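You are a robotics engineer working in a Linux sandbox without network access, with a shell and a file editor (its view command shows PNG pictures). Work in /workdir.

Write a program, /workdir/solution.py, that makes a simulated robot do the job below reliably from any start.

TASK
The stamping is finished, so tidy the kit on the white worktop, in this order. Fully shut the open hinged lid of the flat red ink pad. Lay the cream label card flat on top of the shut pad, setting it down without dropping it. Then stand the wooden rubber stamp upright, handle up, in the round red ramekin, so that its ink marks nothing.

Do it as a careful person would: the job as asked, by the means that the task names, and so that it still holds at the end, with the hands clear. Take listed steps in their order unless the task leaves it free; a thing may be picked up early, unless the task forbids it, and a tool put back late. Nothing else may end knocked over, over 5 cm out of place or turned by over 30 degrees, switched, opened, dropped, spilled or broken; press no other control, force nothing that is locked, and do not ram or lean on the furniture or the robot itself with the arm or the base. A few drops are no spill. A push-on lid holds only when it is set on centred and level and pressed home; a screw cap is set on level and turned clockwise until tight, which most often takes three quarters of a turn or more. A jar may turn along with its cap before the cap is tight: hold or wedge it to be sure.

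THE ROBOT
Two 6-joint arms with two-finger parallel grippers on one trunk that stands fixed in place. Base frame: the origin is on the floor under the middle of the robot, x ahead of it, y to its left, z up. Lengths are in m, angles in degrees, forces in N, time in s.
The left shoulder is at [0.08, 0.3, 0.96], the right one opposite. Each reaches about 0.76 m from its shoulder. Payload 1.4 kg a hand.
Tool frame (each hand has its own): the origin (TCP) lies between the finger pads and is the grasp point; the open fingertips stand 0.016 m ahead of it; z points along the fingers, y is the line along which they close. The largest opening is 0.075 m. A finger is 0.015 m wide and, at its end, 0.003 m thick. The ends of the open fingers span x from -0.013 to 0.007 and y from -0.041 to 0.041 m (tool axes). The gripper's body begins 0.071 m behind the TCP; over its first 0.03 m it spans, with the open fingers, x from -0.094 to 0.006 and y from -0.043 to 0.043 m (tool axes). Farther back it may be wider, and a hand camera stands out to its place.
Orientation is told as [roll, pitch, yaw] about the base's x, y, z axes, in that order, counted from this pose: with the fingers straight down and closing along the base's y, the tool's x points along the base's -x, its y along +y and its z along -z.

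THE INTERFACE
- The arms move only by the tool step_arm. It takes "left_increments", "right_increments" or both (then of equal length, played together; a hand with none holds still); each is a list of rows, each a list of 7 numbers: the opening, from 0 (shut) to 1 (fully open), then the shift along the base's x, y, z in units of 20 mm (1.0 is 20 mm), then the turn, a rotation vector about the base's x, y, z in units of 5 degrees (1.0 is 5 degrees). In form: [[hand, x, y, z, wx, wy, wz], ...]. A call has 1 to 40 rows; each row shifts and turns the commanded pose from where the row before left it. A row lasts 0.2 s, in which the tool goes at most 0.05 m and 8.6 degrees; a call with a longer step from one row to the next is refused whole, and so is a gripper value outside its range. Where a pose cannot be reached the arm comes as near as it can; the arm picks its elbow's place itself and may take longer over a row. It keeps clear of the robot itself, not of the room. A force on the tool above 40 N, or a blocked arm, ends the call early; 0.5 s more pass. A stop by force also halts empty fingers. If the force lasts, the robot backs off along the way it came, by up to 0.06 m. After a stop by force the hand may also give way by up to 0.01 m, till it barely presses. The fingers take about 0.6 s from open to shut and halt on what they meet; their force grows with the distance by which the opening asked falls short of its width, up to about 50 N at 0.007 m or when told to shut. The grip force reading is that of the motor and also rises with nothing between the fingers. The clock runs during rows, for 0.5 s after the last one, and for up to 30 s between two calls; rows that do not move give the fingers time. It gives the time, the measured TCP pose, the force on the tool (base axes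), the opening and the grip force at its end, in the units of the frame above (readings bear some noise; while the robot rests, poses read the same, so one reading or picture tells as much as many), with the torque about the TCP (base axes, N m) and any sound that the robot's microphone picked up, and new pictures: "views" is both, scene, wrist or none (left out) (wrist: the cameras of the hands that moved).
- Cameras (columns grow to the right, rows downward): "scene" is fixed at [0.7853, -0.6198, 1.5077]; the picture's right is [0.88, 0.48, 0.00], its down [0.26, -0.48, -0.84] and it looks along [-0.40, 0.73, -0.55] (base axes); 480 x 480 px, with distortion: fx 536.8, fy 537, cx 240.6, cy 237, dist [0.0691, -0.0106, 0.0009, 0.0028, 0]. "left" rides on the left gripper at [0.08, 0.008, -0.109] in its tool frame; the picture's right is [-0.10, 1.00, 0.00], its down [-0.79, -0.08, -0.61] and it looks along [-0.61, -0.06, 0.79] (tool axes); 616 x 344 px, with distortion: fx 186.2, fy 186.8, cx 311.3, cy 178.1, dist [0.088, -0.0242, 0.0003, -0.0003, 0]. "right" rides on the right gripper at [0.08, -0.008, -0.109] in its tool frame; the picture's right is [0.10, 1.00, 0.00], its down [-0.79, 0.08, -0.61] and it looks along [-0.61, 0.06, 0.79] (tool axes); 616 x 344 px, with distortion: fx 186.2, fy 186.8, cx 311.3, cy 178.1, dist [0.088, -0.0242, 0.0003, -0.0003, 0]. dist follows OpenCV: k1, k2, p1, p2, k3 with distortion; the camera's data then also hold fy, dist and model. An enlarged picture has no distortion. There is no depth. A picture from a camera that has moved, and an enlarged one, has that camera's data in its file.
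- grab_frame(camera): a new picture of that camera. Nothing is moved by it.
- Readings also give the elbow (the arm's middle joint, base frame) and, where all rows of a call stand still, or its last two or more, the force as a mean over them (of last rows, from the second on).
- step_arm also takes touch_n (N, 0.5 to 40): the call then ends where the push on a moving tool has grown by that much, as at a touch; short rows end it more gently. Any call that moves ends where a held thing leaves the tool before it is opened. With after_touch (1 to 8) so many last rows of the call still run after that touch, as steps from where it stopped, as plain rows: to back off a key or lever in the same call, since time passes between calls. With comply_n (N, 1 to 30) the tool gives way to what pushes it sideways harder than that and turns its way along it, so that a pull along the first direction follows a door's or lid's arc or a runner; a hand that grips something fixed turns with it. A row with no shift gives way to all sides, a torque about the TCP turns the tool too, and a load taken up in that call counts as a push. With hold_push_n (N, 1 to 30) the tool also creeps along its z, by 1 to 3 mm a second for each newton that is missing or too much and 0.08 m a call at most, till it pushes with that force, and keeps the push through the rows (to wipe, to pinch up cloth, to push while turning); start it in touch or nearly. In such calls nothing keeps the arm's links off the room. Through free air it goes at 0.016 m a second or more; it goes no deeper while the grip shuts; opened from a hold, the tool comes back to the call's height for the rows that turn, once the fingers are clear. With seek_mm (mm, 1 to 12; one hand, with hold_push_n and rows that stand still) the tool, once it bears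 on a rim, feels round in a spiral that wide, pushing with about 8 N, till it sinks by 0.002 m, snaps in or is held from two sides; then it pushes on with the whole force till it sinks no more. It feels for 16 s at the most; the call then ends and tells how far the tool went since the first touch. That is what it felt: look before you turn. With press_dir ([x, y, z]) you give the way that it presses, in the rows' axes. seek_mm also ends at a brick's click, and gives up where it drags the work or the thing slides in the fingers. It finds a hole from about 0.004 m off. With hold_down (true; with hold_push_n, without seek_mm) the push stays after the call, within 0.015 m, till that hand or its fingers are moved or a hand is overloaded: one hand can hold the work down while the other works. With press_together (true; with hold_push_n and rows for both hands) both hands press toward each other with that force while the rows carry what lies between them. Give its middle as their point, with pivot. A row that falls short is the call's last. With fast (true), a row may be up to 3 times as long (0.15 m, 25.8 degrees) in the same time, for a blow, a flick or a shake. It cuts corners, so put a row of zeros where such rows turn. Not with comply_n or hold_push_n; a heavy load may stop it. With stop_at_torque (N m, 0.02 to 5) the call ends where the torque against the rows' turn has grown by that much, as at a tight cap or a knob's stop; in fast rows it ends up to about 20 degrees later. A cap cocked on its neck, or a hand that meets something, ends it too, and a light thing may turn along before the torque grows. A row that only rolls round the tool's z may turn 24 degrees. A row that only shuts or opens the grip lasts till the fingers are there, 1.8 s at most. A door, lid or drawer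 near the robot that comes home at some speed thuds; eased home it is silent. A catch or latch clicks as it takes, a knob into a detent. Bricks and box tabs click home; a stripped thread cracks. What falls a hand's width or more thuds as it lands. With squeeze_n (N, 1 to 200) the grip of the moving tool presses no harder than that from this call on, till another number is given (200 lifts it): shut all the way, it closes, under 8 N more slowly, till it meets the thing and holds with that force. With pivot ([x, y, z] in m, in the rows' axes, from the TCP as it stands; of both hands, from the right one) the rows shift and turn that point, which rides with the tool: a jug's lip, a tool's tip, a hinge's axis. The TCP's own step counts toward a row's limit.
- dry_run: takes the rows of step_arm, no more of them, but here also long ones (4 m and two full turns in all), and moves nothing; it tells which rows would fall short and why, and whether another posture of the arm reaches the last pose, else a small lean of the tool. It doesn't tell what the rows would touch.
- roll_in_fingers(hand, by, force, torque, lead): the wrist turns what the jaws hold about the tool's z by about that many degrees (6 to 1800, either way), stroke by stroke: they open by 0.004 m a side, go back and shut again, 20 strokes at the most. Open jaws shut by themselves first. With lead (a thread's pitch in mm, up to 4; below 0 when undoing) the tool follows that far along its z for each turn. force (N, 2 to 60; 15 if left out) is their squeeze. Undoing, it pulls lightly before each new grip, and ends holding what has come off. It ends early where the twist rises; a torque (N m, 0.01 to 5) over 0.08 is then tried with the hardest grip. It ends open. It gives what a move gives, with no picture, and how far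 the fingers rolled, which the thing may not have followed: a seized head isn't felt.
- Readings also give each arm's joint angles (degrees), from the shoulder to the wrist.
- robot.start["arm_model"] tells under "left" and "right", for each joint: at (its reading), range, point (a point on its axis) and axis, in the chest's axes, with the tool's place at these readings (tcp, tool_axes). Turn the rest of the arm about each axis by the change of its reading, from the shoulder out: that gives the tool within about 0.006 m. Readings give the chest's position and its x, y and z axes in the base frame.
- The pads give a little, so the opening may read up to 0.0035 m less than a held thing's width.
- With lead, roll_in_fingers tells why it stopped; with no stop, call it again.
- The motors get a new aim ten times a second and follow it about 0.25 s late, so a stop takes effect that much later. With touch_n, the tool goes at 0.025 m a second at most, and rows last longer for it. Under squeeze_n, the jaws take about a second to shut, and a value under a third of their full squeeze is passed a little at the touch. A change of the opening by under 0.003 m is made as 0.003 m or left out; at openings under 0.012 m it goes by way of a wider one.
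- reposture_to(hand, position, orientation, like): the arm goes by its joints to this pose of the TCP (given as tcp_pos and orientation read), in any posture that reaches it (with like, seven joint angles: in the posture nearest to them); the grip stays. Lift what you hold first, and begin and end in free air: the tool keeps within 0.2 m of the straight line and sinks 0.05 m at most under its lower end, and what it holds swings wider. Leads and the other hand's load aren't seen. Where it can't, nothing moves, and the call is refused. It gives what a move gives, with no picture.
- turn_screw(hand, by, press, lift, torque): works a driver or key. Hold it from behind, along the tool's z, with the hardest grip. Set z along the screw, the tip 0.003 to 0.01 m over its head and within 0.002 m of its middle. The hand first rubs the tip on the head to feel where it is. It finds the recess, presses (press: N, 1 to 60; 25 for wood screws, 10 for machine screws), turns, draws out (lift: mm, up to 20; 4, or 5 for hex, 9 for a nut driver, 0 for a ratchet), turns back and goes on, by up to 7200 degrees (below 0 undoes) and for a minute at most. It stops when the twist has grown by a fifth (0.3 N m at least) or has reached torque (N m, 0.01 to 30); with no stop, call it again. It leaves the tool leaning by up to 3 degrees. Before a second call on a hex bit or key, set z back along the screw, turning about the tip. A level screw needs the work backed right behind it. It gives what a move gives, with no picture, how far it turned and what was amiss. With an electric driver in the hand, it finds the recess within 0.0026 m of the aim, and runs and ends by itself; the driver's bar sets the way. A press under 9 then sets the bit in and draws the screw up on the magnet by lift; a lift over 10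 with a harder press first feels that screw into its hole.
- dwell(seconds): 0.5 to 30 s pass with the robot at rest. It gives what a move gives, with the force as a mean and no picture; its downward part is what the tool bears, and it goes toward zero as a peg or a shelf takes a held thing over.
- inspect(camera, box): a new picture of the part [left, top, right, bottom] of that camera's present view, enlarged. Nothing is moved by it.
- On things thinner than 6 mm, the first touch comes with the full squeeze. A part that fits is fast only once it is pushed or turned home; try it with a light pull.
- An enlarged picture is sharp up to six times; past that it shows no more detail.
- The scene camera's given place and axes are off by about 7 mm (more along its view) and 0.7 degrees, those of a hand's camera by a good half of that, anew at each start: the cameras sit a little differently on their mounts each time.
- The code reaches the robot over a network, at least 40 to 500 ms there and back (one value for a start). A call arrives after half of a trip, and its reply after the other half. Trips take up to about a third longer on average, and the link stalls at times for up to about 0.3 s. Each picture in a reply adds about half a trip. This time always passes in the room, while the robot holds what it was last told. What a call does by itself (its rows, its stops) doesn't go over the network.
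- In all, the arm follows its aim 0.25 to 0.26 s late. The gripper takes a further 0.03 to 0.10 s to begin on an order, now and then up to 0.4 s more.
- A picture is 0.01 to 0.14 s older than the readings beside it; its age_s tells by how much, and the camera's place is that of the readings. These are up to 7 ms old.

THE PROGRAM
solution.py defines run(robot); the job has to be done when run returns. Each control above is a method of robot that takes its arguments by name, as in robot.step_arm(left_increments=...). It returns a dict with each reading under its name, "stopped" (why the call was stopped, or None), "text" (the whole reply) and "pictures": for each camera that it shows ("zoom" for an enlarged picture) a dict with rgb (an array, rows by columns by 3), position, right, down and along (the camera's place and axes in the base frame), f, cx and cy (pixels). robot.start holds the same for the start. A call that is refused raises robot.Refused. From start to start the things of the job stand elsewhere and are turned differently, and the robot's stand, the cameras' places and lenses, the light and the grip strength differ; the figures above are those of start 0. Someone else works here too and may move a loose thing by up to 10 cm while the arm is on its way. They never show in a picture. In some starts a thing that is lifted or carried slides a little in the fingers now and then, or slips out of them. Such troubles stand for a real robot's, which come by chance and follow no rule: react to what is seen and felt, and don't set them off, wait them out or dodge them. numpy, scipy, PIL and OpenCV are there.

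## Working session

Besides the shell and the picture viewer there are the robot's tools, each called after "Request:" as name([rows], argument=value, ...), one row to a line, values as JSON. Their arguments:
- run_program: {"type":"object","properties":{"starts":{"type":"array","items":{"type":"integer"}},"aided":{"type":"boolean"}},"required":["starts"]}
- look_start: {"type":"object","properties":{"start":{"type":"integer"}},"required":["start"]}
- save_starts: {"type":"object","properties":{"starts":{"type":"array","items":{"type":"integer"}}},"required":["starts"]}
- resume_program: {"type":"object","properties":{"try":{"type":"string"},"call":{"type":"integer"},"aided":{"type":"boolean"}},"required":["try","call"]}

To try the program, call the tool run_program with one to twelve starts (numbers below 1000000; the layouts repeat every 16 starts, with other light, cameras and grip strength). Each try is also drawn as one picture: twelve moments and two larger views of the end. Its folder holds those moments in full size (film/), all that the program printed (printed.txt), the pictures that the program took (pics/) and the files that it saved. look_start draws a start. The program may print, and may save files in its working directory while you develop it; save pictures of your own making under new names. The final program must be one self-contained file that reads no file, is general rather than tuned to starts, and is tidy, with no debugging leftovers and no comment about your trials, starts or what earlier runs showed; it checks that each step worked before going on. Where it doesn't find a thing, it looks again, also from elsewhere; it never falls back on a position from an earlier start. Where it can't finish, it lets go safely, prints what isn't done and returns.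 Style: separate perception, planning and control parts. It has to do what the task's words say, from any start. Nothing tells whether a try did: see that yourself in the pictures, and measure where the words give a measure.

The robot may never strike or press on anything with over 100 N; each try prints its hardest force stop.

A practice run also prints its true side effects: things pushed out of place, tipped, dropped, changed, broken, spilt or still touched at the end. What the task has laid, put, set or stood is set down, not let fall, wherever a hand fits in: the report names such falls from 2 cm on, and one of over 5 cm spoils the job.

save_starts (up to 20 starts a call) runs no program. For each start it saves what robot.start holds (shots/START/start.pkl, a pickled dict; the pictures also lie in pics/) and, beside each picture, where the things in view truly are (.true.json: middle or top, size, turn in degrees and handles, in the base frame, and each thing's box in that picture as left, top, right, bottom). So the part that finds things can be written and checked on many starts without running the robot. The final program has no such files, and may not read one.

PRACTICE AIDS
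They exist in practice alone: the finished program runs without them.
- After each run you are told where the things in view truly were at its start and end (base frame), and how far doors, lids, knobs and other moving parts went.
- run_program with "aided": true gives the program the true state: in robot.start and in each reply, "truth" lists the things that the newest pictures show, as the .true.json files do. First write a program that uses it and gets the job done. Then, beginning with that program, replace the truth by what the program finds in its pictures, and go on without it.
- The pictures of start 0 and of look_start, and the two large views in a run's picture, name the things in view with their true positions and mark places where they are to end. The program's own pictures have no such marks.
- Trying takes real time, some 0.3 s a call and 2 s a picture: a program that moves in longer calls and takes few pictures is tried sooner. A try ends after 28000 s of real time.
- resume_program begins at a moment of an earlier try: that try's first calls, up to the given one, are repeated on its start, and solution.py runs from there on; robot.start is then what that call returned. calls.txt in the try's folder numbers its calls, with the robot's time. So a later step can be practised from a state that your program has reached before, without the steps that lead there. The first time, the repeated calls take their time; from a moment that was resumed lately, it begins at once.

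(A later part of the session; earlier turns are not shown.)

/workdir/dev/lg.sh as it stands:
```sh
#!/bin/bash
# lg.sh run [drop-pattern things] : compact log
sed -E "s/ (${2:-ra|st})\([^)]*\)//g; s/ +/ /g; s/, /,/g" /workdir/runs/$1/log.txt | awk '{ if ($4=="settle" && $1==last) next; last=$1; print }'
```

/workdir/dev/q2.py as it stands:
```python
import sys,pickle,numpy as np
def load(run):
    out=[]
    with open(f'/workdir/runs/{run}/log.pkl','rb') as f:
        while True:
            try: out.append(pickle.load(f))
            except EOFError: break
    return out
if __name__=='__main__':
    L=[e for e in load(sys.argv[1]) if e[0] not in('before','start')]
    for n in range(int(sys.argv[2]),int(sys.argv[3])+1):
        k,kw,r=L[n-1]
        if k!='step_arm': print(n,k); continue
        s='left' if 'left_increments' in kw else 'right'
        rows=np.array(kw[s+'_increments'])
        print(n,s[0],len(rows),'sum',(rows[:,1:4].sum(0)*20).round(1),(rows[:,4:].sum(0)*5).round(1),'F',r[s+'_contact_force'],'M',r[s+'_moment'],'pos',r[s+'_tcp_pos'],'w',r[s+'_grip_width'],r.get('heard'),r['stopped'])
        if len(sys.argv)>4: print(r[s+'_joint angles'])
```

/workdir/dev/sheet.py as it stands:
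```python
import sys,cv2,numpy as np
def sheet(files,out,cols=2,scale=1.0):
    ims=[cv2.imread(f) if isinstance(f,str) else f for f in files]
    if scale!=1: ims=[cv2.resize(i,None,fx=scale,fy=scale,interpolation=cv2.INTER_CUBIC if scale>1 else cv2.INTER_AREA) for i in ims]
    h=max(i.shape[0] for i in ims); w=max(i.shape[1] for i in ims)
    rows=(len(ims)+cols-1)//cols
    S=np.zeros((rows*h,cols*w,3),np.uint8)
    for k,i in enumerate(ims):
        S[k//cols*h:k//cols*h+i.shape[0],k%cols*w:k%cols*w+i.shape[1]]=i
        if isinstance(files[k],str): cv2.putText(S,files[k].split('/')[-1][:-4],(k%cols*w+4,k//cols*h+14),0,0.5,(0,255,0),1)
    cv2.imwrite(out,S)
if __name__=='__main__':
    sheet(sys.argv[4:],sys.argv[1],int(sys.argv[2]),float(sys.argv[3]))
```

Request:
run_program(starts=[3,9,100,101,102,103,107,109,110,112], aided=true)

```text
start 3: the program ran to its end; ended at 272 s after 143 calls; force stops 0; side effects: none; picture: runs/014_start3/film.png
truly, at the start (base frame, m): ink pad lid middle [0.45, 0.102, 0.955], turned to 92.2 degrees (shut 0.0, open 180.0); label card middle [0.541, -0.043, 0.911], turned 98.0 degrees; ink pad middle [0.49, 0.116, 0.917], turned 108.0 degrees; rubber stamp middle [0.47, 0.358, 0.949], turned 34.0 degrees; ramekin middle [0.621, 0.325, 0.933], turned 153.0 degrees; dish cloth middle [0.536, -0.281, 0.911], its own corners [[0.381, -0.122, 0.911], [0.378, -0.425, 0.911], [0.682, -0.433, 0.911], [0.684, -0.131, 0.911]], 100% lying open; sponge middle [0.54, -0.495, 0.926]; top drawer middle [0.624, 0.017, 0.786], slid to 0.0 (shut 0.0, open 0.475)
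truly, at the end (base frame, m): ink pad lid middle [0.474, 0.11, 0.925], turned to -0.0 degrees (shut 0.0, open 180.0); label card middle [0.459, 0.102, 0.928], turned 108.0 degrees; ink pad middle [0.473, 0.11, 0.917], turned 109.0 degrees; rubber stamp middle [0.623, 0.326, 0.957], turned 28.0 degrees; ramekin middle [0.621, 0.325, 0.933], turned 153.0 degrees; dish cloth middle [0.536, -0.281, 0.911], its own corners [[0.381, -0.122, 0.911], [0.378, -0.425, 0.911], [0.682, -0.433, 0.911], [0.684, -0.131, 0.911]], 100% lying open
truly, parts that move: ink pad lid turns from 0 (shut) to 180 (open) degrees: 92.2 at the start, -0 to 92.2 on the way, -0 at the end; top drawer slides from 0 (shut) to 475 (open) mm: 0 at the start, 0 to 0 on the way, 0 at the end; kettle switch turns from 0 (shut) to 14 (open) degrees: 0 at the start, 0 to 0 on the way, 0 at the end; second drawer slides from 0 (shut) to 475 (open) mm: 0 at the start, 0 to 0 on the way, 0 at the end; kettle lid turns from 0 (shut) to 82 (open) degrees: -0 at the start, -0 to -0 on the way, -0 at the end; third drawer slides from 0 (shut) to 475 (open) mm: 0 at the start, 0 to 0 on the way, 0 at the end
Done: the pad is shut, the card lies on it and the stamp stands in the ramekin.
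tip20 press30 drag40 drag56 pinch70 put78 grasp91 put106 review135 calls 143 sim 272s real 405s

start 9: the program ran to its end; ended at 188 s after 126 calls; force stops 0; side effects: ink pad was pushed out of place; picture: runs/014_start9/film.png
truly, at the start (base frame, m): ink pad lid middle [0.521, 0.083, 0.955], turned to 92.2 degrees (shut 0.0, open 180.0); label card middle [0.538, -0.025, 0.911], turned 38.0 degrees; ink pad middle [0.526, 0.125, 0.917], turned 174.0 degrees; rubber stamp middle [0.414, 0.187, 0.949], turned 179.0 degrees; ramekin middle [0.467, 0.304, 0.933], turned -135.0 degrees; dish cloth middle [0.536, -0.281, 0.911], its own corners [[0.381, -0.122, 0.911], [0.378, -0.425, 0.911], [0.682, -0.433, 0.911], [0.684, -0.131, 0.911]], 100% lying open; sponge middle [0.54, -0.495, 0.926]; top drawer middle [0.624, 0.017, 0.786], slid to 0.0 (shut 0.0, open 0.475)
truly, at the end (base frame, m): ink pad lid middle [0.452, 0.058, 0.925], turned to 0.0 degrees (shut 0.0, open 180.0); label card middle [0.458, 0.041, 0.928], turned 0.0 degrees; ink pad middle [0.452, 0.057, 0.917], turned 178.0 degrees; rubber stamp middle [0.469, 0.305, 0.957], turned -163.0 degrees; ramekin middle [0.467, 0.304, 0.933], turned -135.0 degrees; dish cloth middle [0.536, -0.281, 0.911], its own corners [[0.38, -0.123, 0.911], [0.378, -0.425, 0.911], [0.682, -0.433, 0.911], [0.684, -0.131, 0.911]], 100% lying open
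truly, parts that move: ink pad lid turns from 0 (shut) to 180 (open) degrees: 92.2 at the start, 0 to 92.2 on the way, 0 at the end; top drawer slides from 0 (shut) to 475 (open) mm: 0 at the start, 0 to 0 on the way, 0 at the end; kettle switch turns from 0 (shut) to 14 (open) degrees: 0 at the start, 0 to 0 on the way, 0 at the end; second drawer slides from 0 (shut) to 475 (open) mm: 0 at the start, 0 to 0 on the way, 0 at the end; kettle lid turns from 0 (shut) to 82 (open) degrees: -0 at the start, -0 to -0 on the way, -0 at the end; third drawer slides from 0 (shut) to 475 (open) mm: 0 at the start, 0 to 0 on the way, 0 at the end
Done: the pad is shut, the card lies on it and the stamp stands in the ramekin.
tip13 press23 drag37 drag50 pinch64 put72 grasp88 put97 review120 calls 126 sim 188s real 345s

start 100: the program ran to its end; ended at 289 s after 195 calls; force stops 0; side effects: none; picture: runs/014_start100/film.png
truly, at the start (base frame, m): ink pad lid middle [0.596, 0.023, 0.955], turned to 92.2 degrees (shut 0.0, open 180.0); label card middle [0.448, -0.02, 0.911], turned -3.0 degrees; ink pad middle [0.638, 0.017, 0.917], turned 83.0 degrees; rubber stamp middle [0.499, 0.401, 0.949], turned -17.0 degrees; ramekin middle [0.603, 0.348, 0.933], turned 179.0 degrees; dish cloth middle [0.536, -0.231, 0.911], its own corners [[0.381, -0.072, 0.911], [0.378, -0.375, 0.911], [0.682, -0.383, 0.911], [0.684, -0.081, 0.911]], 100% lying open; sponge middle [0.54, -0.445, 0.926]; top drawer middle [0.624, 0.067, 0.786], slid to 0.0 (shut 0.0, open 0.475)
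truly, at the end (base frame, m): ink pad lid middle [0.641, 0.017, 0.925], turned to 0.0 degrees (shut 0.0, open 180.0); label card middle [0.626, 0.035, 0.928], turned 60.0 degrees; ink pad middle [0.64, 0.017, 0.917], turned 83.0 degrees; rubber stamp middle [0.605, 0.346, 0.957], turned -20.0 degrees; ramekin middle [0.603, 0.348, 0.933], turned 179.0 degrees; dish cloth middle [0.536, -0.231, 0.911], its own corners [[0.381, -0.072, 0.911], [0.378, -0.375, 0.911], [0.682, -0.383, 0.911], [0.684, -0.081, 0.911]], 100% lying open; sponge middle [0.54, -0.445, 0.926]
truly, parts that move: ink pad lid turns from 0 (shut) to 180 (open) degrees: 92.2 at the start, -0 to 92.2 on the way, 0 at the end; top drawer slides from 0 (shut) to 475 (open) mm: 0 at the start, 0 to 0 on the way, 0 at the end; kettle switch turns from 0 (shut) to 14 (open) degrees: 0 at the start, 0 to 0 on the way, 0 at the end; second drawer slides from 0 (shut) to 475 (open) mm: 0 at the start, 0 to 0 on the way, 0 at the end
Done: the pad is shut, the card lies on it and the stamp stands in the ramekin.
tip20 press30 drag40 drag56 pinch67 put81 grasp98 put111 grasp139 grasp148 put159 put167 review189 calls 195 sim 289s real 460s

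start 101: the program ran to its end; ended at 212 s after 117 calls; force stops 0; side effects: none; picture: runs/014_start101/film.png
truly, at the start (base frame, m): ink pad lid middle [0.552, 0.142, 0.955], turned to 92.2 degrees (shut 0.0, open 180.0); label card middle [0.553, 0.048, 0.911], turned 146.0 degrees; ink pad middle [0.526, 0.176, 0.917], turned -142.0 degrees; rubber stamp middle [0.63, 0.303, 0.949], turned 116.0 degrees; ramekin middle [0.48, 0.432, 0.933], turned -123.0 degrees; sponge middle [0.54, -0.395, 0.926]; dish cloth middle [0.536, -0.181, 0.911], its own corners [[0.381, -0.022, 0.911], [0.378, -0.325, 0.911], [0.682, -0.333, 0.911], [0.684, -0.031, 0.911]], 100% lying open; top drawer middle [0.624, 0.117, 0.786], slid to 0.0 (shut 0.0, open 0.475); second drawer middle [0.624, 0.117, 0.641], slid to 0.0 (shut 0.0, open 0.475)
truly, at the end (base frame, m): ink pad lid middle [0.528, 0.177, 0.925], turned to 0.0 degrees (shut 0.0, open 180.0); label card middle [0.546, 0.17, 0.928], turned -142.0 degrees; ink pad middle [0.529, 0.177, 0.917], turned -142.0 degrees; rubber stamp middle [0.482, 0.434, 0.957], turned 134.0 degrees; ramekin middle [0.48, 0.432, 0.933], turned -123.0 degrees; dish cloth middle [0.536, -0.181, 0.911], its own corners [[0.381, -0.022, 0.911], [0.378, -0.325, 0.911], [0.682, -0.333, 0.911], [0.684, -0.031, 0.911]], 100% lying open; sponge middle [0.54, -0.395, 0.926]
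truly, parts that move: ink pad lid turns from 0 (shut) to 180 (open) degrees: 92.2 at the start, -0 to 92.2 on the way, 0 at the end; top drawer slides from 0 (shut) to 475 (open) mm: 0 at the start, 0 to 0 on the way, 0 at the end; second drawer slides from 0 (shut) to 475 (open) mm: 0 at the start, 0 to 0 on the way, 0 at the end; kettle switch turns from 0 (shut) to 14 (open) degrees: 0 at the start, 0 to 0 on the way, 0 at the end
Done: the pad is shut, the card lies on it and the stamp stands in the ramekin.
tip13 press22 drag32 drag43 pinch55 put67 grasp80 put90 review111 calls 117 sim 212s real 331s

start 102: the program ran to its end; ended at 302 s after 184 calls; force stops 0; side effects: none; picture: runs/014_start102/film.png
truly, at the start (base frame, m): ink pad lid middle [0.653, 0.092, 0.955], turned to 92.2 degrees (shut 0.0, open 180.0); label card middle [0.544, -0.044, 0.911], turned 97.0 degrees; ink pad middle [0.613, 0.106, 0.917], turned -109.0 degrees; rubber stamp middle [0.495, 0.283, 0.949], turned -109.0 degrees; ramekin middle [0.632, 0.28, 0.933], turned -79.0 degrees; dish cloth middle [0.536, -0.281, 0.911], its own corners [[0.381, -0.122, 0.911], [0.378, -0.425, 0.911], [0.682, -0.433, 0.911], [0.684, -0.131, 0.911]], 100% lying open; sponge middle [0.54, -0.495, 0.926]; top drawer middle [0.624, 0.017, 0.786], slid to 0.0 (shut 0.0, open 0.475)
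truly, at the end (base frame, m): ink pad lid middle [0.612, 0.107, 0.925], turned to 0.0 degrees (shut 0.0, open 180.0); label card middle [0.626, 0.104, 0.928], turned 69.0 degrees; ink pad middle [0.613, 0.107, 0.917], turned -109.0 degrees; rubber stamp middle [0.633, 0.28, 0.957], turned -106.0 degrees; ramekin middle [0.632, 0.28, 0.933], turned -79.0 degrees; dish cloth middle [0.536, -0.281, 0.911], its own corners [[0.381, -0.122, 0.911], [0.378, -0.425, 0.911], [0.682, -0.433, 0.911], [0.684, -0.131, 0.911]], 100% lying open
truly, parts that move: ink pad lid turns from 0 (shut) to 180 (open) degrees: 92.2 at the start, -0 to 92.2 on the way, 0 at the end; top drawer slides from 0 (shut) to 475 (open) mm: 0 at the start, 0 to 0 on the way, 0 at the end; kettle switch turns from 0 (shut) to 14 (open) degrees: 0 at the start, 0 to 0 on the way, 0 at the end; second drawer slides from 0 (shut) to 475 (open) mm: 0 at the start, 0 to 0 on the way, 0 at the end; third drawer slides from 0 (shut) to 475 (open) mm: 0 at the start, 0 to 0 on the way, 0 at the end
Done: the pad is shut, the card lies on it and the stamp stands in the ramekin.
tip20 press30 press39 drag50 drag64 drag78 drag91 pinch106 put119 grasp131 put141 put148 review178 calls 184 sim 302s real 468s

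start 103: the program ran to its end; ended at 216 s after 169 calls; force stops 0; side effects: none; picture: runs/014_start103/film.png
truly, at the start (base frame, m): ink pad lid middle [0.587, 0.028, 0.955], turned to 92.2 degrees (shut 0.0, open 180.0); label card middle [0.43, 0.076, 0.911], turned -2.0 degrees; ink pad middle [0.544, 0.027, 0.917], turned -88.0 degrees; rubber stamp middle [0.476, 0.328, 0.949], turned 157.0 degrees; ramekin middle [0.614, 0.323, 0.933], turned 31.0 degrees; dish cloth middle [0.536, -0.231, 0.911], its own corners [[0.381, -0.072, 0.911], [0.378, -0.375, 0.911], [0.682, -0.383, 0.911], [0.684, -0.081, 0.911]], 100% lying open; sponge middle [0.54, -0.445, 0.926]; top drawer middle [0.624, 0.067, 0.786], slid to 0.0 (shut 0.0, open 0.475)
truly, at the end (base frame, m): ink pad lid middle [0.544, 0.027, 0.925], turned to -0.0 degrees (shut 0.0, open 180.0); label card middle [0.558, 0.02, 0.928], turned -69.0 degrees; ink pad middle [0.544, 0.027, 0.917], turned -89.0 degrees; rubber stamp middle [0.617, 0.321, 0.957], turned 152.0 degrees; ramekin middle [0.614, 0.323, 0.933], turned 31.0 degrees; dish cloth middle [0.536, -0.231, 0.911], its own corners [[0.381, -0.072, 0.911], [0.378, -0.375, 0.911], [0.682, -0.383, 0.911], [0.684, -0.081, 0.911]], 100% lying open; sponge middle [0.54, -0.445, 0.926]
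truly, parts that move: ink pad lid turns from 0 (shut) to 180 (open) degrees: 92.2 at the start, -0 to 92.2 on the way, -0 at the end; top drawer slides from 0 (shut) to 475 (open) mm: 0 at the start, 0 to 0 on the way, 0 at the end; kettle switch turns from 0 (shut) to 14 (open) degrees: 0 at the start, 0 to 0 on the way, 0 at the end; second drawer slides from 0 (shut) to 475 (open) mm: 0 at the start, 0 to 0 on the way, 0 at the end
Done: the pad is shut, the card lies on it and the stamp stands in the ramekin.
tip20 press30 drag41 drag54 pinch69 put77 nudge91 grasp106 put117 put124 put132 review163 calls 169 sim 216s real 365s

start 107: the program ran to its end; ended at 236 s after 182 calls; force stops 0; side effects: none; picture: runs/014_start107/film.png
truly, at the start (base frame, m): ink pad lid middle [0.467, 0.101, 0.955], turned to 92.2 degrees (shut 0.0, open 180.0); label card middle [0.551, -0.039, 0.911], turned 153.0 degrees; ink pad middle [0.426, 0.114, 0.917], turned -106.0 degrees; rubber stamp middle [0.423, 0.277, 0.949], turned 176.0 degrees; ramekin middle [0.631, 0.271, 0.933], turned -73.0 degrees; dish cloth middle [0.536, -0.281, 0.911], its own corners [[0.381, -0.122, 0.911], [0.378, -0.425, 0.911], [0.682, -0.433, 0.911], [0.684, -0.131, 0.911]], 100% lying open; sponge middle [0.54, -0.495, 0.926]; top drawer middle [0.624, 0.017, 0.786], slid to 0.0 (shut 0.0, open 0.475)
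truly, at the end (base frame, m): ink pad lid middle [0.425, 0.114, 0.925], turned to -0.0 degrees (shut 0.0, open 180.0); label card middle [0.631, -0.058, 0.911], turned 153.0 degrees; ink pad middle [0.426, 0.114, 0.917], turned -106.0 degrees; rubber stamp middle [0.423, 0.277, 0.949], turned 176.0 degrees; ramekin middle [0.631, 0.271, 0.933], turned -73.0 degrees; dish cloth middle [0.536, -0.281, 0.911], its own corners [[0.381, -0.122, 0.911], [0.378, -0.425, 0.911], [0.682, -0.433, 0.911], [0.684, -0.131, 0.911]], 100% lying open
truly, parts that move: ink pad lid turns from 0 (shut) to 180 (open) degrees: 92.2 at the start, -0 to 92.2 on the way, -0 at the end; top drawer slides from 0 (shut) to 475 (open) mm: 0 at the start, 0 to 0 on the way, 0 at the end; second drawer slides from 0 (shut) to 475 (open) mm: 0 at the start, 0 to 0 on the way, 0 at the end; kettle switch turns from 0 (shut) to 14 (open) degrees: 0 at the start, 0 to 0 on the way, 0 at the end; kettle lid turns from 0 (shut) to 82 (open) degrees: -0 at the start, -0 to -0 on the way, -0 at the end
Looking anew: lost sight of the card
Looking anew: lost sight of the card
Not done: lay the card on the pad; stand the stamp in the ramekin; see that it all holds (lost sight of the card).
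tip13 press22 drag31 drag40 pinch95 pinch143 calls 182 sim 236s real 310s

start 109: the program ran to its end; ended at 204 s after 137 calls; force stops 1, the hardest at 40 N; side effects: none; picture: runs/014_start109/film.png
truly, at the start (base frame, m): ink pad lid middle [0.425, 0.248, 0.955], turned to 92.2 degrees (shut 0.0, open 180.0); label card middle [0.525, 0.096, 0.911], turned 122.0 degrees; ink pad middle [0.422, 0.205, 0.917], turned -4.0 degrees; rubber stamp middle [0.445, 0.391, 0.949], turned 54.0 degrees; ramekin middle [0.57, 0.323, 0.933], turned -109.0 degrees; sponge middle [0.49, -0.445, 0.926]; dish cloth middle [0.486, -0.231, 0.911], its own corners [[0.331, -0.072, 0.911], [0.328, -0.375, 0.911], [0.632, -0.383, 0.911], [0.634, -0.081, 0.911]], 100% lying open; kraft soap box middle [0.71, 0.33, 0.926], turned -90.0 degrees; top drawer middle [0.574, 0.067, 0.786], slid to 0.0 (shut 0.0, open 0.475); kraft soap box middle [0.71, 0.18, 0.926], turned -90.0 degrees
truly, at the end (base frame, m): ink pad lid middle [0.426, 0.206, 0.925], turned to 0.0 degrees (shut 0.0, open 180.0); label card middle [0.432, 0.224, 0.928], turned 171.0 degrees; ink pad middle [0.426, 0.207, 0.917], turned -4.0 degrees; rubber stamp middle [0.57, 0.322, 0.957], turned 46.0 degrees; ramekin middle [0.57, 0.323, 0.933], turned -109.0 degrees; dish cloth middle [0.486, -0.231, 0.911], its own corners [[0.331, -0.072, 0.911], [0.328, -0.375, 0.911], [0.632, -0.383, 0.911], [0.634, -0.081, 0.911]], 100% lying open; sponge middle [0.49, -0.445, 0.926]
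truly, parts that move: ink pad lid turns from 0 (shut) to 180 (open) degrees: 92.2 at the start, 0 to 92.2 on the way, 0 at the end; top drawer slides from 0 (shut) to 475 (open) mm: 0 at the start, 0 to 0 on the way, 0 at the end; kettle switch turns from 0 (shut) to 14 (open) degrees: 0 at the start, 0 to 0 on the way, 0 at the end; second drawer slides from 0 (shut) to 475 (open) mm: 0 at the start, 0 to 0 on the way, 0 at the end
Done: the pad is shut, the card lies on it and the stamp stands in the ramekin.
tip21 press30 drag41 drag52 pinch63 put75 grasp91 put103 review131 calls 137 sim 204s real 338s

start 110: the program ran to its end; ended at 203 s after 131 calls; force stops 0; side effects: none; picture: runs/014_start110/film.png
truly, at the start (base frame, m): ink pad lid middle [0.608, 0.028, 0.955], turned to 92.2 degrees (shut 0.0, open 180.0); label card middle [0.541, -0.049, 0.911], turned -142.0 degrees; ink pad middle [0.611, 0.07, 0.917], turned 176.0 degrees; rubber stamp middle [0.481, 0.311, 0.949], turned 128.0 degrees; ramekin middle [0.593, 0.222, 0.933], turned -136.0 degrees; dish cloth middle [0.536, -0.281, 0.911], its own corners [[0.381, -0.122, 0.911], [0.378, -0.425, 0.911], [0.682, -0.433, 0.911], [0.684, -0.131, 0.911]], 100% lying open; sponge middle [0.54, -0.495, 0.926]; top drawer middle [0.624, 0.017, 0.786], slid to 0.0 (shut 0.0, open 0.475)
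truly, at the end (base frame, m): ink pad lid middle [0.611, 0.063, 0.925], turned to -0.0 degrees (shut 0.0, open 180.0); label card middle [0.617, 0.045, 0.928], turned 177.0 degrees; ink pad middle [0.61, 0.062, 0.917], turned 176.0 degrees; rubber stamp middle [0.595, 0.222, 0.957], turned 117.0 degrees; ramekin middle [0.593, 0.222, 0.933], turned -136.0 degrees; dish cloth middle [0.536, -0.281, 0.911], its own corners [[0.381, -0.122, 0.911], [0.378, -0.425, 0.911], [0.682, -0.433, 0.911], [0.684, -0.131, 0.911]], 100% lying open
truly, parts that move: ink pad lid turns from 0 (shut) to 180 (open) degrees: 92.2 at the start, -0 to 92.2 on the way, -0 at the end; top drawer slides from 0 (shut) to 475 (open) mm: 0 at the start, 0 to 0 on the way, 0 at the end; kettle switch turns from 0 (shut) to 14 (open) degrees: 0 at the start, 0 to 0 on the way, 0 at the end; second drawer slides from 0 (shut) to 475 (open) mm: 0 at the start, 0 to 0 on the way, 0 at the end; kettle lid turns from 0 (shut) to 82 (open) degrees: -0 at the start, -0 to -0 on the way, -0 at the end
Done: the pad is shut, the card lies on it and the stamp stands in the ramekin.
tip13 press22 drag35 drag42 drag55 pinch66 put76 grasp90 put102 review125 calls 131 sim 203s real 327s

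start 112: the program ran to its end; ended at 206 s after 128 calls; force stops 0; side effects: none; picture: runs/014_start112/film.png
truly, at the start (base frame, m): ink pad lid middle [0.642, 0.049, 0.955], turned to 92.2 degrees (shut 0.0, open 180.0); label card middle [0.424, 0.064, 0.911], turned 127.0 degrees; ink pad middle [0.659, 0.089, 0.917], turned 157.0 degrees; rubber stamp middle [0.426, 0.255, 0.949], turned -152.0 degrees; ramekin middle [0.627, 0.289, 0.933], turned -110.0 degrees; sponge middle [0.54, -0.395, 0.926]; dish cloth middle [0.536, -0.181, 0.911], its own corners [[0.381, -0.022, 0.911], [0.378, -0.325, 0.911], [0.682, -0.333, 0.911], [0.684, -0.031, 0.911]], 100% lying open; top drawer middle [0.624, 0.117, 0.786], slid to 0.0 (shut 0.0, open 0.475); second drawer middle [0.624, 0.117, 0.641], slid to 0.0 (shut 0.0, open 0.475)
truly, at the end (base frame, m): ink pad lid middle [0.656, 0.088, 0.925], turned to 0.0 degrees (shut 0.0, open 180.0); label card middle [0.671, 0.078, 0.928], turned 150.0 degrees; ink pad middle [0.656, 0.087, 0.917], turned 157.0 degrees; rubber stamp middle [0.629, 0.289, 0.957], turned -146.0 degrees; ramekin middle [0.627, 0.289, 0.933], turned -110.0 degrees; dish cloth middle [0.536, -0.181, 0.911], its own corners [[0.381, -0.022, 0.911], [0.378, -0.325, 0.911], [0.682, -0.333, 0.911], [0.684, -0.031, 0.911]], 100% lying open; sponge middle [0.54, -0.395, 0.926]
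truly, parts that move: ink pad lid turns from 0 (shut) to 180 (open) degrees: 92.2 at the start, -0 to 92.2 on the way, 0 at the end; top drawer slides from 0 (shut) to 475 (open) mm: 0 at the start, 0 to 0 on the way, 0 at the end; second drawer slides from 0 (shut) to 475 (open) mm: 0 at the start, 0 to 0 on the way, 0 at the end; kettle switch turns from 0 (shut) to 14 (open) degrees: 0 at the start, 0 to 0 on the way, 0 at the end; kettle lid turns from 0 (shut) to 82 (open) degrees: -0 at the start, -0 to -0 on the way, -0 at the end
Done: the pad is shut, the card lies on it and the stamp stands in the ramekin.
tip23 press33 drag48 pinch61 put69 grasp85 put97 review122 calls 128 sim 206s real 329s
```

```bash
cd /workdir/dev; ./lg.sh 014_start9 'ra|st' | sed -n '/tip_lid\|press_lid/,/grasp_stamp/p' | sed -E 's/want //; s/moved/m/' | cut -c1-135 | head -75
```

```text
== tip_lid 13
 v014 sc saw prsce m E pa(530,125,0,y172,t0) ca(540,-25,-0,y37,t0) lid93.0 e380
 v015 ri saw prsc- m E pa(530,126,0,y172,t0) ca(540,-25,-0,y37,t0) lid93.1 e380
 16 26s l travel tip[496,51,125] err[-2.5,2.7,-1.4] w0.0 T pa(526,125,0,y174,t0) ca(538,-25,1,y38,t0) lid92.2
 v017 le saw p--c- p m E pa(529,127,0,y172,t0) ca(540,-24,-0,y37,t0) lid93.0 e380
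 18 29s l glide tip[521,50,83] err[1.6,-1.3,-2.6] w0.0 T pa(526,125,0,y174,t0) ca(538,-25,1,y38,t0) lid92.2
 v019 le saw p--c- p m E pa(529,127,0,y173,t0) ca(539,-24,-0,y38,t0) lid93.0 e379
 20 34s l brush tip[529,137,45] err[-1.7,-0.1,-2.6] w0.0 T pa(450,66,0,y178,t0) ca(538,-25,1,y38,t0) lid3.6
 21 36s l glide tip[531,136,81] err[0.4,-1.3,3.2] w0.0 T pa(450,66,0,y178,t0) ca(538,-25,1,y38,t0) lid3.6
 v022 le saw ---c- p m E pa(529,127,0,y173,t0) ca(539,-23,-0,y38,t0) lid4.0 e379
 v023 sc saw prsc- p m E pa(453,68,0,y177,t0) ca(539,-23,-0,y38,t0) lid3.0 e380
== press_lid 23
 v024 sc saw prsce m E pa(453,69,0,y177,t0) ca(539,-23,-0,y38,t0) lid2.8 e380
 v025 ri saw prsc- m E pa(453,69,0,y177,t0) ca(539,-23,-0,y38,t0) lid2.8 e380
 26 42s l travel tip[454,88,72] err[-3.9,0.6,-3.4] w0.0 T pa(450,66,0,y178,t0) ca(538,-25,1,y38,t0) lid3.6
 v027 le saw p-sc- p m E pa(452,69,0,y177,t0) ca(538,-22,-0,y38,t0) lid3.0 e379
 28 44s l glide tip[458,87,33] err[1.6,0.2,2.5] w0.0 T pa(450,66,0,y178,t0) ca(538,-25,1,y38,t0) lid3.6
 32 49s l settle tip[455,88,30] err[-1.1,1.5,-0.9] w0.0 T pa(450,66,0,y178,t0) ca(538,-25,1,y38,t0) lid3.6
 v033 le saw p-sc- p m E pa(452,69,0,y177,t0) ca(539,-22,-0,y38,t0) lid3.3 e379
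 34 51s l press tip[457,86,24] err[0.3,0.2,-0.8] w0.0 T pa(452,64,0,y178,t0) ca(538,-25,1,y38,t0) lid2.1
 !! 35 click None
 35 52s l press tip[456,86,21] err[-0.7,0.0,-3.1] w0.0 T pa(452,64,0,y178,t0) ca(538,-25,1,y38,t0) lid0.6
 36 55s l glide tip[457,85,74] err[1.7,-1.3,2.4] w0.0 T pa(452,64,0,y178,t0) ca(538,-25,1,y38,t0) lid0.0
 v037 le saw p-sc- p m E pa(453,67,0,y178,t0) ca(539,-22,0,y38,t0) lid0.1 e379
== drag_card 37
 v038 sc saw p--ce m E pa(453,68,0,y178,t0) ca(539,-22,0,y38,t0) lid-0.0 e379
 v039 ri saw prsc- m E pa(453,68,0,y177,t0) ca(539,-22,-0,y38,t0) lid-0.0 e379
 40 60s l travel tip[320,310,260] err[-1.7,1.2,1.2] w75.0 T pa(452,63,0,y178,t0) ca(538,-25,1,y38,t0) lid0.0
 41 63s r travel tip[555,-20,58] err[0.9,0.2,2.4] w0.0 T pa(452,63,0,y178,t0) ca(538,-25,1,y38,t0) lid0.0
 v042 ri saw prsc- c m E pa(453,67,0,y177,t0) ca(538,-23,-0,y38,t0) lid-0.0 e379
 43 66s r glide tip[553,-22,7] err[-0.4,-1.0,-3.7] w0.0 T pa(452,63,0,y178,t0) ca(538,-25,1,y38,t0) lid0.0
 44 67s r settle tip[554,-21,11] err[0.2,-0.0,0.6] w0.0 T pa(452,63,0,y178,t0) ca(538,-25,1,y38,t0) lid-0.0
 45 68s r press tip[552,-21,5] err[-1.9,-0.5,-0.4] w0.0 T pa(452,63,0,y178,t0) ca(539,-25,1,y38,t0) lid0.0
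 v046 ri saw prsc- c m E pa(453,67,-0,y177,t0) ca(538,-23,0,y38,t0) lid-0.0 e379
 48 75s r slide tip[400,-95,5] err[1.6,0.2,-1.5] w0.0 T pa(452,62,0,y178,t0) ca(413,-84,1,y44,t0) lid0.0
 49 77s r glide tip[402,-93,55] err[2.6,1.8,-0.0] w0.0 T pa(452,62,0,y178,t0) ca(413,-84,1,y44,t0) lid0.0
 v050 ri saw prsc- c m E pa(453,67,-0,y177,t0) ca(412,-82,-0,y43,t0) lid-0.0 e378
== drag_card 50
 v051 sc saw prsce m E pa(453,67,-0,y177,t0) ca(413,-81,-0,y43,t0) lid-0.0 e378
 v052 le saw prsc- m E pa(453,65,0,y177,t0) ca(413,-82,-0,y43,t0) lid-0.0 e379
 53 82s r travel tip[310,-193,261] err[0.3,1.2,2.3] w75.0 T pa(452,61,0,y178,t0) ca(413,-84,1,y44,t0) lid0.0
 54 86s l travel tip[424,-89,55] err[-2.9,-3.9,-0.5] w0.0 T pa(452,61,0,y178,t0) ca(413,-84,1,y44,t0) lid-0.0
 v055 le saw ---c- c m E pa(453,64,0,y177,t0) ca(413,-82,-0,y43,t0) lid-0.0 e379
 56 88s l glide tip[425,-84,10] err[-3.0,1.2,-0.5] w0.0 T pa(452,61,0,y178,t0) ca(413,-84,1,y44,t0) lid0.0
 57 89s l settle tip[428,-85,8] err[0.3,-0.0,-2.6] w0.0 T pa(452,61,0,y178,t0) ca(413,-84,1,y44,t0) lid0.0
 58 91s l press tip[428,-84,4] err[0.1,0.8,-0.7] w0.0 T pa(452,61,0,y178,t0) ca(413,-84,1,y44,t0) lid0.0
 v059 le saw ---c- c m E pa(453,64,0,y177,t0) ca(413,-82,-0,y43,t0) lid-0.0 e379
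 62 95s l slide tip[400,-85,6] err[6.9,2.1,0.0] w0.0 T pa(452,60,0,y178,t0) ca(391,-81,1,y44,t0) lid0.0
 63 97s l glide tip[401,-85,55] err[0.8,-0.4,-0.8] w0.0 T pa(452,60,0,y178,t0) ca(390,-81,1,y44,t0) lid0.0
 v064 le saw ---c- c m E pa(453,64,0,y177,t0) ca(390,-81,-0,y43,t0) lid-0.0 e379
== pinch_card 64
 v065 sc saw prs-e m E pa(453,64,0,y177,t0) ca(390,-81,-0,y43,t0) lid-0.0 e379
 v066 ri saw prsc- m E pa(453,64,0,y177,t0) ca(390,-79,-0,y43,t0) lid-0.0 e378
 67 104s l travel tip[349,-79,92] err[0.6,0.5,-1.8] w71.1 T pa(452,59,0,y178,t0) ca(390,-81,1,y44,t0) lid0.0
 v068 le saw ---c- c m E pa(453,64,0,y177,t0) ca(390,-78,-0,y43,t0) lid-0.0 e378
 69 106s l glide tip[353,-80,21] err[0.2,-1.4,-2.3] w71.1 T pa(452,59,0,y178,t0) ca(390,-81,1,y44,t0) lid0.0
 70 108s l glide tip[370,-77,25] err[0.0,1.7,0.7] w71.1 T pa(452,59,0,y178,t0) ca(390,-81,1,y44,t0) lid0.0
 71 109s l glide tip[378,-79,23] err[0.2,-0.5,-1.0] w71.1 T pa(452,59,0,y178,t0) ca(390,-81,1,y44,t0) lid0.0
 72 113s l grip tip[380,-81,25] err[1.7,-2.6,0.6] w0.3 T pa(452,59,0,y178,t0) ca(400,-81,18,y47,t20) lid0.0
== put_card 72
 73 115s l glide tip[407,-80,55] err[-0.9,-1.7,-0.5] w0.3 T pa(452,58,0,y178,t0) ca(428,-81,46,y47,t20) lid0.0
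 74 118s l glide tip[447,71,73] err[-0.2,1.1,1.5] w0.3 T pa(452,58,0,y178,t0) ca(461,56,56,y6,t36) lid0.0
 v075 le saw p-sce p m E pa(453,64,0,y177,t0) ca(458,61,57,y5,t37) lid-0.0 e379
 v076 sc saw p--ce c m p E pa(453,59,0,y177,t0) ca(462,59,54,y6,t36) lid-0.0 e379
 v077 ri saw p--c- c m p E pa(453,60,-0,y177,t0) ca(462,58,56,y6,t36) lid-0.0 e379
 78 121s l glide tip[442,65,67] err[-0.3,-2.1,1.0] w0.3 T pa(452,58,0,y178,t0) ca(459,51,54,y5,t35) lid0.0
 82 126s l settle tip[442,67,65] err[-0.8,-0.1,-0.6] w0.3 T pa(452,57,0,y178,t0) ca(457,52,52,y5,t36) lid0.0
 v083 le saw p-sce p m p E pa(452,60,-0,y177,t0) ca(458,54,51,y5,t36) lid-0.0 e379
 84 128s l glide tip[443,66,60] err[0.1,-0.9,0.3] w0.3 T pa(452,57,0,y178,t0) ca(459,52,46,y5,t35) lid0.0
 85 131s l grip tip[444,67,47] err[0.0,0.3,-1.1] w60.0 T pa(452,57,0,y178,t0) ca(459,53,25,y1,t9) lid0.0
 86 137s l brush tip[398,114,88] err[0.1,1.1,3.4] w60.0 T pa(452,57,0,y178,t0) ca(458,48,18,y1,t0) lid0.0
 v087 le saw p-sce cp m E pa(453,60,-0,y177,t0) ca(458,52,18,y0,t0) lid-0.0 e379
 v088 sc saw prsce cp m E pa(453,59,-0,y177,t0) ca(459,50,17,y1,t0) lid-0.0 e379
== grasp_stamp 88
```

```bash
cd /workdir/dev; ./lg.sh 014_start107 'ra|st|pa' | sed -n '/drag_card/,$p' | sed -E 's/want //; s/moved/m/; s/ lid[-0-9.]+//' | cut -c1-110 | head -60
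```

```text
== drag_card 31
 v032 sc saw prsce m E ca(551,-41,0,y153,t0) e377
 v033 ri saw prsc- m E ca(551,-41,0,y153,t0) e377
 34 45s l travel tip[320,309,262] err[-1.4,0.8,2.2] w75.0 T ca(551,-39,1,y153,t0)
 35 48s r travel tip[567,-38,55] err[0.7,0.9,-0.0] w0.0 T ca(607,-50,1,y153,t0)
 v036 ri saw -rsc- c m rc E ca(602,-49,-0,y152,t0) e379
 v038 ri saw -r-c- c m c E ca(634,-56,-0,y152,t0) e379
 v040 ri saw -r-c- c m E ca(633,-56,-0,y152,t0) e379
== drag_card 40
 v041 sc saw -rsce m E ca(642,-57,-0,y153,t0) e379
 v042 le saw prsc- m E ca(641,-56,-0,y153,t0) e378
 43 57s r travel tip[653,-51,59] err[-0.6,-0.0,2.5] w0.0 T ca(642,-57,1,y153,t0)
 v044 ri saw --sc- c m E ca(642,-56,-0,y153,t0) e379
 45 59s r glide tip[656,-52,9] err[1.0,0.2,-1.5] w0.0 T ca(642,-57,1,y153,t0)
 46 60s r press tip[655,-52,2] err[-0.8,-0.1,-2.9] w0.0 T ca(642,-57,1,y153,t0)
 v047 ri saw ----- c m E ca(642,-56,-0,y153,t0) e379
 v048 sc saw ---c- c m E ca(643,-56,-0,y153,t0) e379
 50 69s r slide tip[399,-52,5] err[1.8,0.2,-0.1] w0.0 T ca(631,-58,1,y153,t0)
 51 71s r glide tip[399,-52,55] err[-0.5,-0.2,-0.7] w0.0 T ca(631,-58,1,y153,t0)
 v052 ri saw pr--- c m E ca(387,-57,-0,y153,t0) e379
 v053 sc saw p---- c m E ca(387,-57,-0,y153,t0) e378
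 v054 le saw p-s-- c m E ca(387,-57,-0,y153,t0) e378
 55 76s r travel tip[307,-195,261] err[-3.2,-0.2,0.8] w74.5 T ca(631,-58,1,y153,t0)
 56 77s l travel tip[350,267,195] err[1.5,-1.4,-1.6] w75.0 T ca(631,-58,1,y153,t0)
 v057 le saw prs-- c m E ca(387,-57,-0,y153,t0) e378
 v058 le saw p---- c m E ca(387,-57,-0,y153,t0) e378
 v059 sc saw p---e c m E ca(387,-57,-0,y153,t0) e378
 v060 ri saw prs-- c m E ca(387,-57,-0,y153,t0) e378
 61 82s l travel tip[471,136,179] err[0.6,-0.1,0.4] w75.0 T ca(631,-58,1,y153,t0)
 v062 le saw p---e c m E ca(387,-57,-0,y153,t0) e377
 v063 le saw p---- c m E ca(387,-57,-0,y153,t0) e377
 v064 sc saw p---- c m E ca(387,-57,-0,y153,t0) e377
 v065 ri saw prs-- c m E ca(387,-57,-0,y153,t0) e377
 66 90s l travel tip[482,262,181] err[-0.0,1.0,1.7] w75.0 T ca(631,-58,1,y153,t0)
 v067 le saw -rs-- c m E ca(387,-57,-0,y153,t0) e377
 v068 sc saw p---- c m E ca(387,-57,-0,y153,t0) e377
 v069 ri saw prs-- c m E ca(387,-57,-0,y153,t0) e377
 70 94s l travel tip[323,308,258] err[1.1,-0.7,0.2] w75.0 T ca(631,-58,1,y153,t0)
 71 96s r travel tip[338,-31,173] err[-0.0,1.7,-3.2] w74.5 T ca(631,-58,1,y153,t0)
 v072 ri saw prs-- c m E ca(387,-57,-0,y153,t0) e377
 v073 ri saw prs-- c m E ca(387,-57,-0,y153,t0) e377
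 v074 sc saw p---- c m E ca(387,-57,-0,y153,t0) e377
 v075 le saw p-s-- c m E ca(387,-57,-0,y153,t0) e377
 76 101s r travel tip[441,29,171] err[1.0,-0.5,1.1] w74.5 T ca(631,-58,1,y153,t0)
 v077 ri saw prs-e c m E ca(387,-57,-0,y153,t0) e378
 v078 ri saw prs-e c m E ca(387,-57,-0,y153,t0) e378
 v079 sc saw p---- c m E ca(387,-57,-0,y153,t0) e378
 v080 le saw p-s-- c m E ca(387,-57,-0,y153,t0) e378
 81 106s r travel tip[312,-194,260] err[2.5,0.5,1.1] w74.5 T ca(631,-58,1,y153,t0)
 82 108s l travel tip[527,196,157] err[-4.6,-1.1,-2.4] w75.0 T ca(631,-58,1,y153,t0)
 v083 le saw -r--- c m E ca(387,-57,-0,y153,t0) e378
 v084 sc saw p---- c m E ca(387,-57,-0,y153,t0) e378
 v085 ri saw prs-- c m E ca(387,-57,-0,y153,t0) e378
Traceback (most recent call last):
 File "solution.py",line 1593,in persist
 step()
 ~~~~^^
 File "solution.py",line 1808,in step
 self.drag_card()
 ~~~~~~~~~~~~~~^^
```

```bash
cd /workdir/runs/014_start9; ls film; sed -n 16,24p calls.txt | cut -c1-260; cd ../../dev; python q2.py 014_start9 16 21; python sheet.py ../pics/a.png 2 1 ../runs/014_start9/v{017,019,022}.jpg ../runs/014_start107/v{044,047}.jpg
```

```text
00_0s.png
01_15s.png
02_26s.png
03_44s.png
04_63s.png
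05_78s.png
06_93s.png
07_113s.png
08_137s.png
09_156s.png
10_175s.png
11_188s.png
16 26.4 s step_arm
17 26.6 s inspect
18 28.6 s step_arm
19 28.8 s inspect
20 34.2 s step_arm
21 35.7 s step_arm
22 35.8 s inspect
23 37.2 s inspect
24 39.3 s grab_frame
16 l 21 sum [ 19.  -97.3 -57.4] [-54.7   7.3  92.5] F [-4.1, 4.7, -3.7] M [-0.01, 0.0, -0.07] pos [0.4811, 0.0428, 1.0413] w 0.0 None None
17 inspect
18 l 5 sum [ 25.7   7.3 -45.1] [-0.9  1.  -0.6] F [-4.1, 1.7, 0.2] M [0.02, 0.01, 0.02] pos [0.5081, 0.0483, 1.0008] w 0.0 None None
19 inspect
20 l 22 sum [ 10.9  89.2 -24.2] [-0.9 -1.4  0.1] F [3.6, -2.9, 1.1] M [0.06, 0.05, 0.03] pos [0.5182, 0.137, 0.9639] w 0.0 None None
21 l 4 sum [ 1.3 -2.9 39.9] [-0.1 -0.6 -0.2] F [-1.0, 0.6, -3.5] M [-0.01, -0.06, -0.01] pos [0.5204, 0.135, 0.9997] w 0.0 None None
```

View /workdir/pics/a.png

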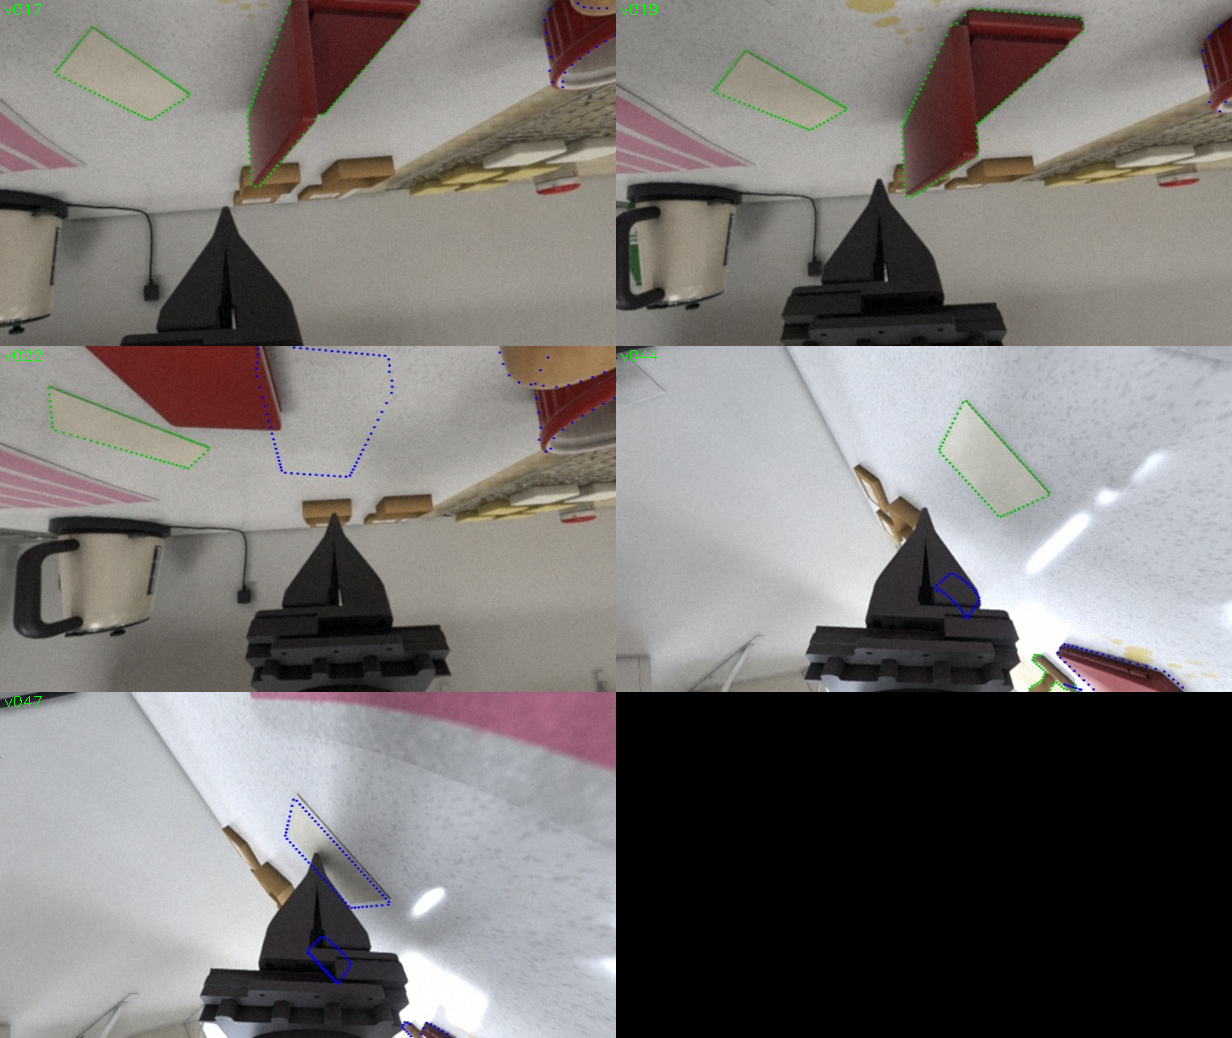

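```bash
cd /workdir/dev; ./lg.sh 013_start9 'ra|st|ca' | sed -n '/tip_lid/,/drag_card/p' | grep -v ' v0' | cut -c1-110 | head -14; python q2.py 014_start107 43 51 j; grep -E 'v03[3-8]' ../runs/014_start107/log.txt | cut -c1-170
```

```text
== tip_lid 13
 16 26s l travel tip[497,51,124] err[-1.5,2.8,-2.7] w0.0 T pa(526,125,0,y174,t0) lid92.2
 18 29s l glide tip[521,53,88] err[2.0,1.9,1.6] w0.0 T pa(526,125,0,y174,t0) lid92.2
 19 34s l brush tip[530,138,46] err[-0.9,0.8,-1.5] w0.0 T pa(583,155,0,y161,t0) lid76.4
 20 36s l glide tip[530,137,76] err[-0.6,0.5,-1.7] w0.0 T pa(583,155,0,y161,t0) lid76.4
== tip_lid 23
 26 44s l travel tip[545,103,135] err[-0.2,-1.9,1.5] w0.0 T pa(583,155,0,y161,t0) lid76.4
 28 46s l glide tip[567,106,94] err[-0.2,1.3,0.3] w0.0 T pa(583,155,0,y161,t0) lid76.4
 29 50s l brush tip[589,167,47] err[-0.6,-1.1,-1.3] w0.0 T pa(583,154,0,y161,t0) lid3.6
 30 52s l glide tip[589,169,75] err[-0.8,0.8,-2.7] w0.0 T pa(583,154,0,y161,t0) lid3.6
== press_lid 31
 34 55s l travel tip[594,172,81] err[-0.2,1.3,5.8] w0.0 T pa(583,154,0,y161,t0) lid3.6
 36 57s l glide tip[595,173,26] err[1.1,1.5,-4.3] w0.0 T pa(585,154,0,y161,t0) lid3.5
 39 60s l settle tip[593,172,30] err[-0.4,0.3,-0.4] w0.0 T pa(585,154,0,y161,t0) lid3.6
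43 r 11 sum [78.3 -8.5 10.4] [-32.9 -29.8  37.3] F [-5.8, -3.5, -0.6] M [0.02, 0.04, 0.01] pos [0.6414, -0.052, 0.9845] w 0.0 None None
[26.8, 45.1, 0.0, 57.2, 27.1, 90.9, -60.2]
44 inspect
45 r 5 sum [  2.4  -5.8 -53.3] [0.3 0.4 0.8] F [-6.7, -2.5, 1.1] M [-0.01, -0.04, -0.08] pos [0.6449, -0.0557, 0.9314] w 0.0 None None
[26.1, 46.5, 0.0, 66.6, 16.2, 90.0, -61.0]
46 r 4 sum [-17.3  -6.4 -39.3] [-2.1  6.2 -0.1] F [-4.9, -1.0, 3.3] M [-0.01, -0.03, -0.04] pos [0.6432, -0.0559, 0.925] w 0.0 None None
[26.1, 46.7, 0.0, 67.6, 15.6, 89.8, -61.0]
47 inspect
48 inspect
49 r 33 sum [-252.9   -3.9   21.5] [-0.5 -2.5  0.1] F [4.6, 3.1, 1.9] M [0.04, 0.03, 0.03] pos [0.3907, -0.0567, 0.9254] w 0.0 None None
[47.2, 3.6, 0.0, 130.5, -2.8, 106.2, -47.1]
50 r 2 sum [-2.3 -0.2  0.1] [-0. -0.  0.] F [4.4, 2.6, 0.5] M [-0.03, 0.01, 0.02] pos [0.388, -0.0571, 0.9253] w 0.0 None None
[47.5, 3.1, 0.0, 131.1, -2.9, 106.4, -46.9]
51 r 7 sum [15.3 10.  73.3] [ 3.3 -4.6 -0.4] F [-0.7, -0.4, -3.3] M [0.04, -0.04, 0.04] pos [0.3876, -0.0572, 0.9744] w 0.0 None None
[47.5, -1.8, 0.0, 123.7, 9.4, 106.4, -47.0]
  v033 ri saw prsc- want  moved  E pa(428,113,-0,y-107,t0) ra(632,268,0,y-2,t0) st(424,276,0,y-4,t0) ca(551,-41,0,y153,t0) lid0.0 e377
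  v036 ri saw -rsc- want c moved rc E pa(429,114,-0,y-107,t0) ra(636,280,0,y9,t0) st(425,277,0,y-4,t0) ca(602,-49,-0,y152,t0) lid0.0 e379
  v038 ri saw -r-c- want c moved c E pa(429,114,-0,y-107,t0) ra(636,280,0,y2,t0) st(425,277,0,y-4,t0) ca(634,-56,-0,y152,t0) lid0.0 e379
```

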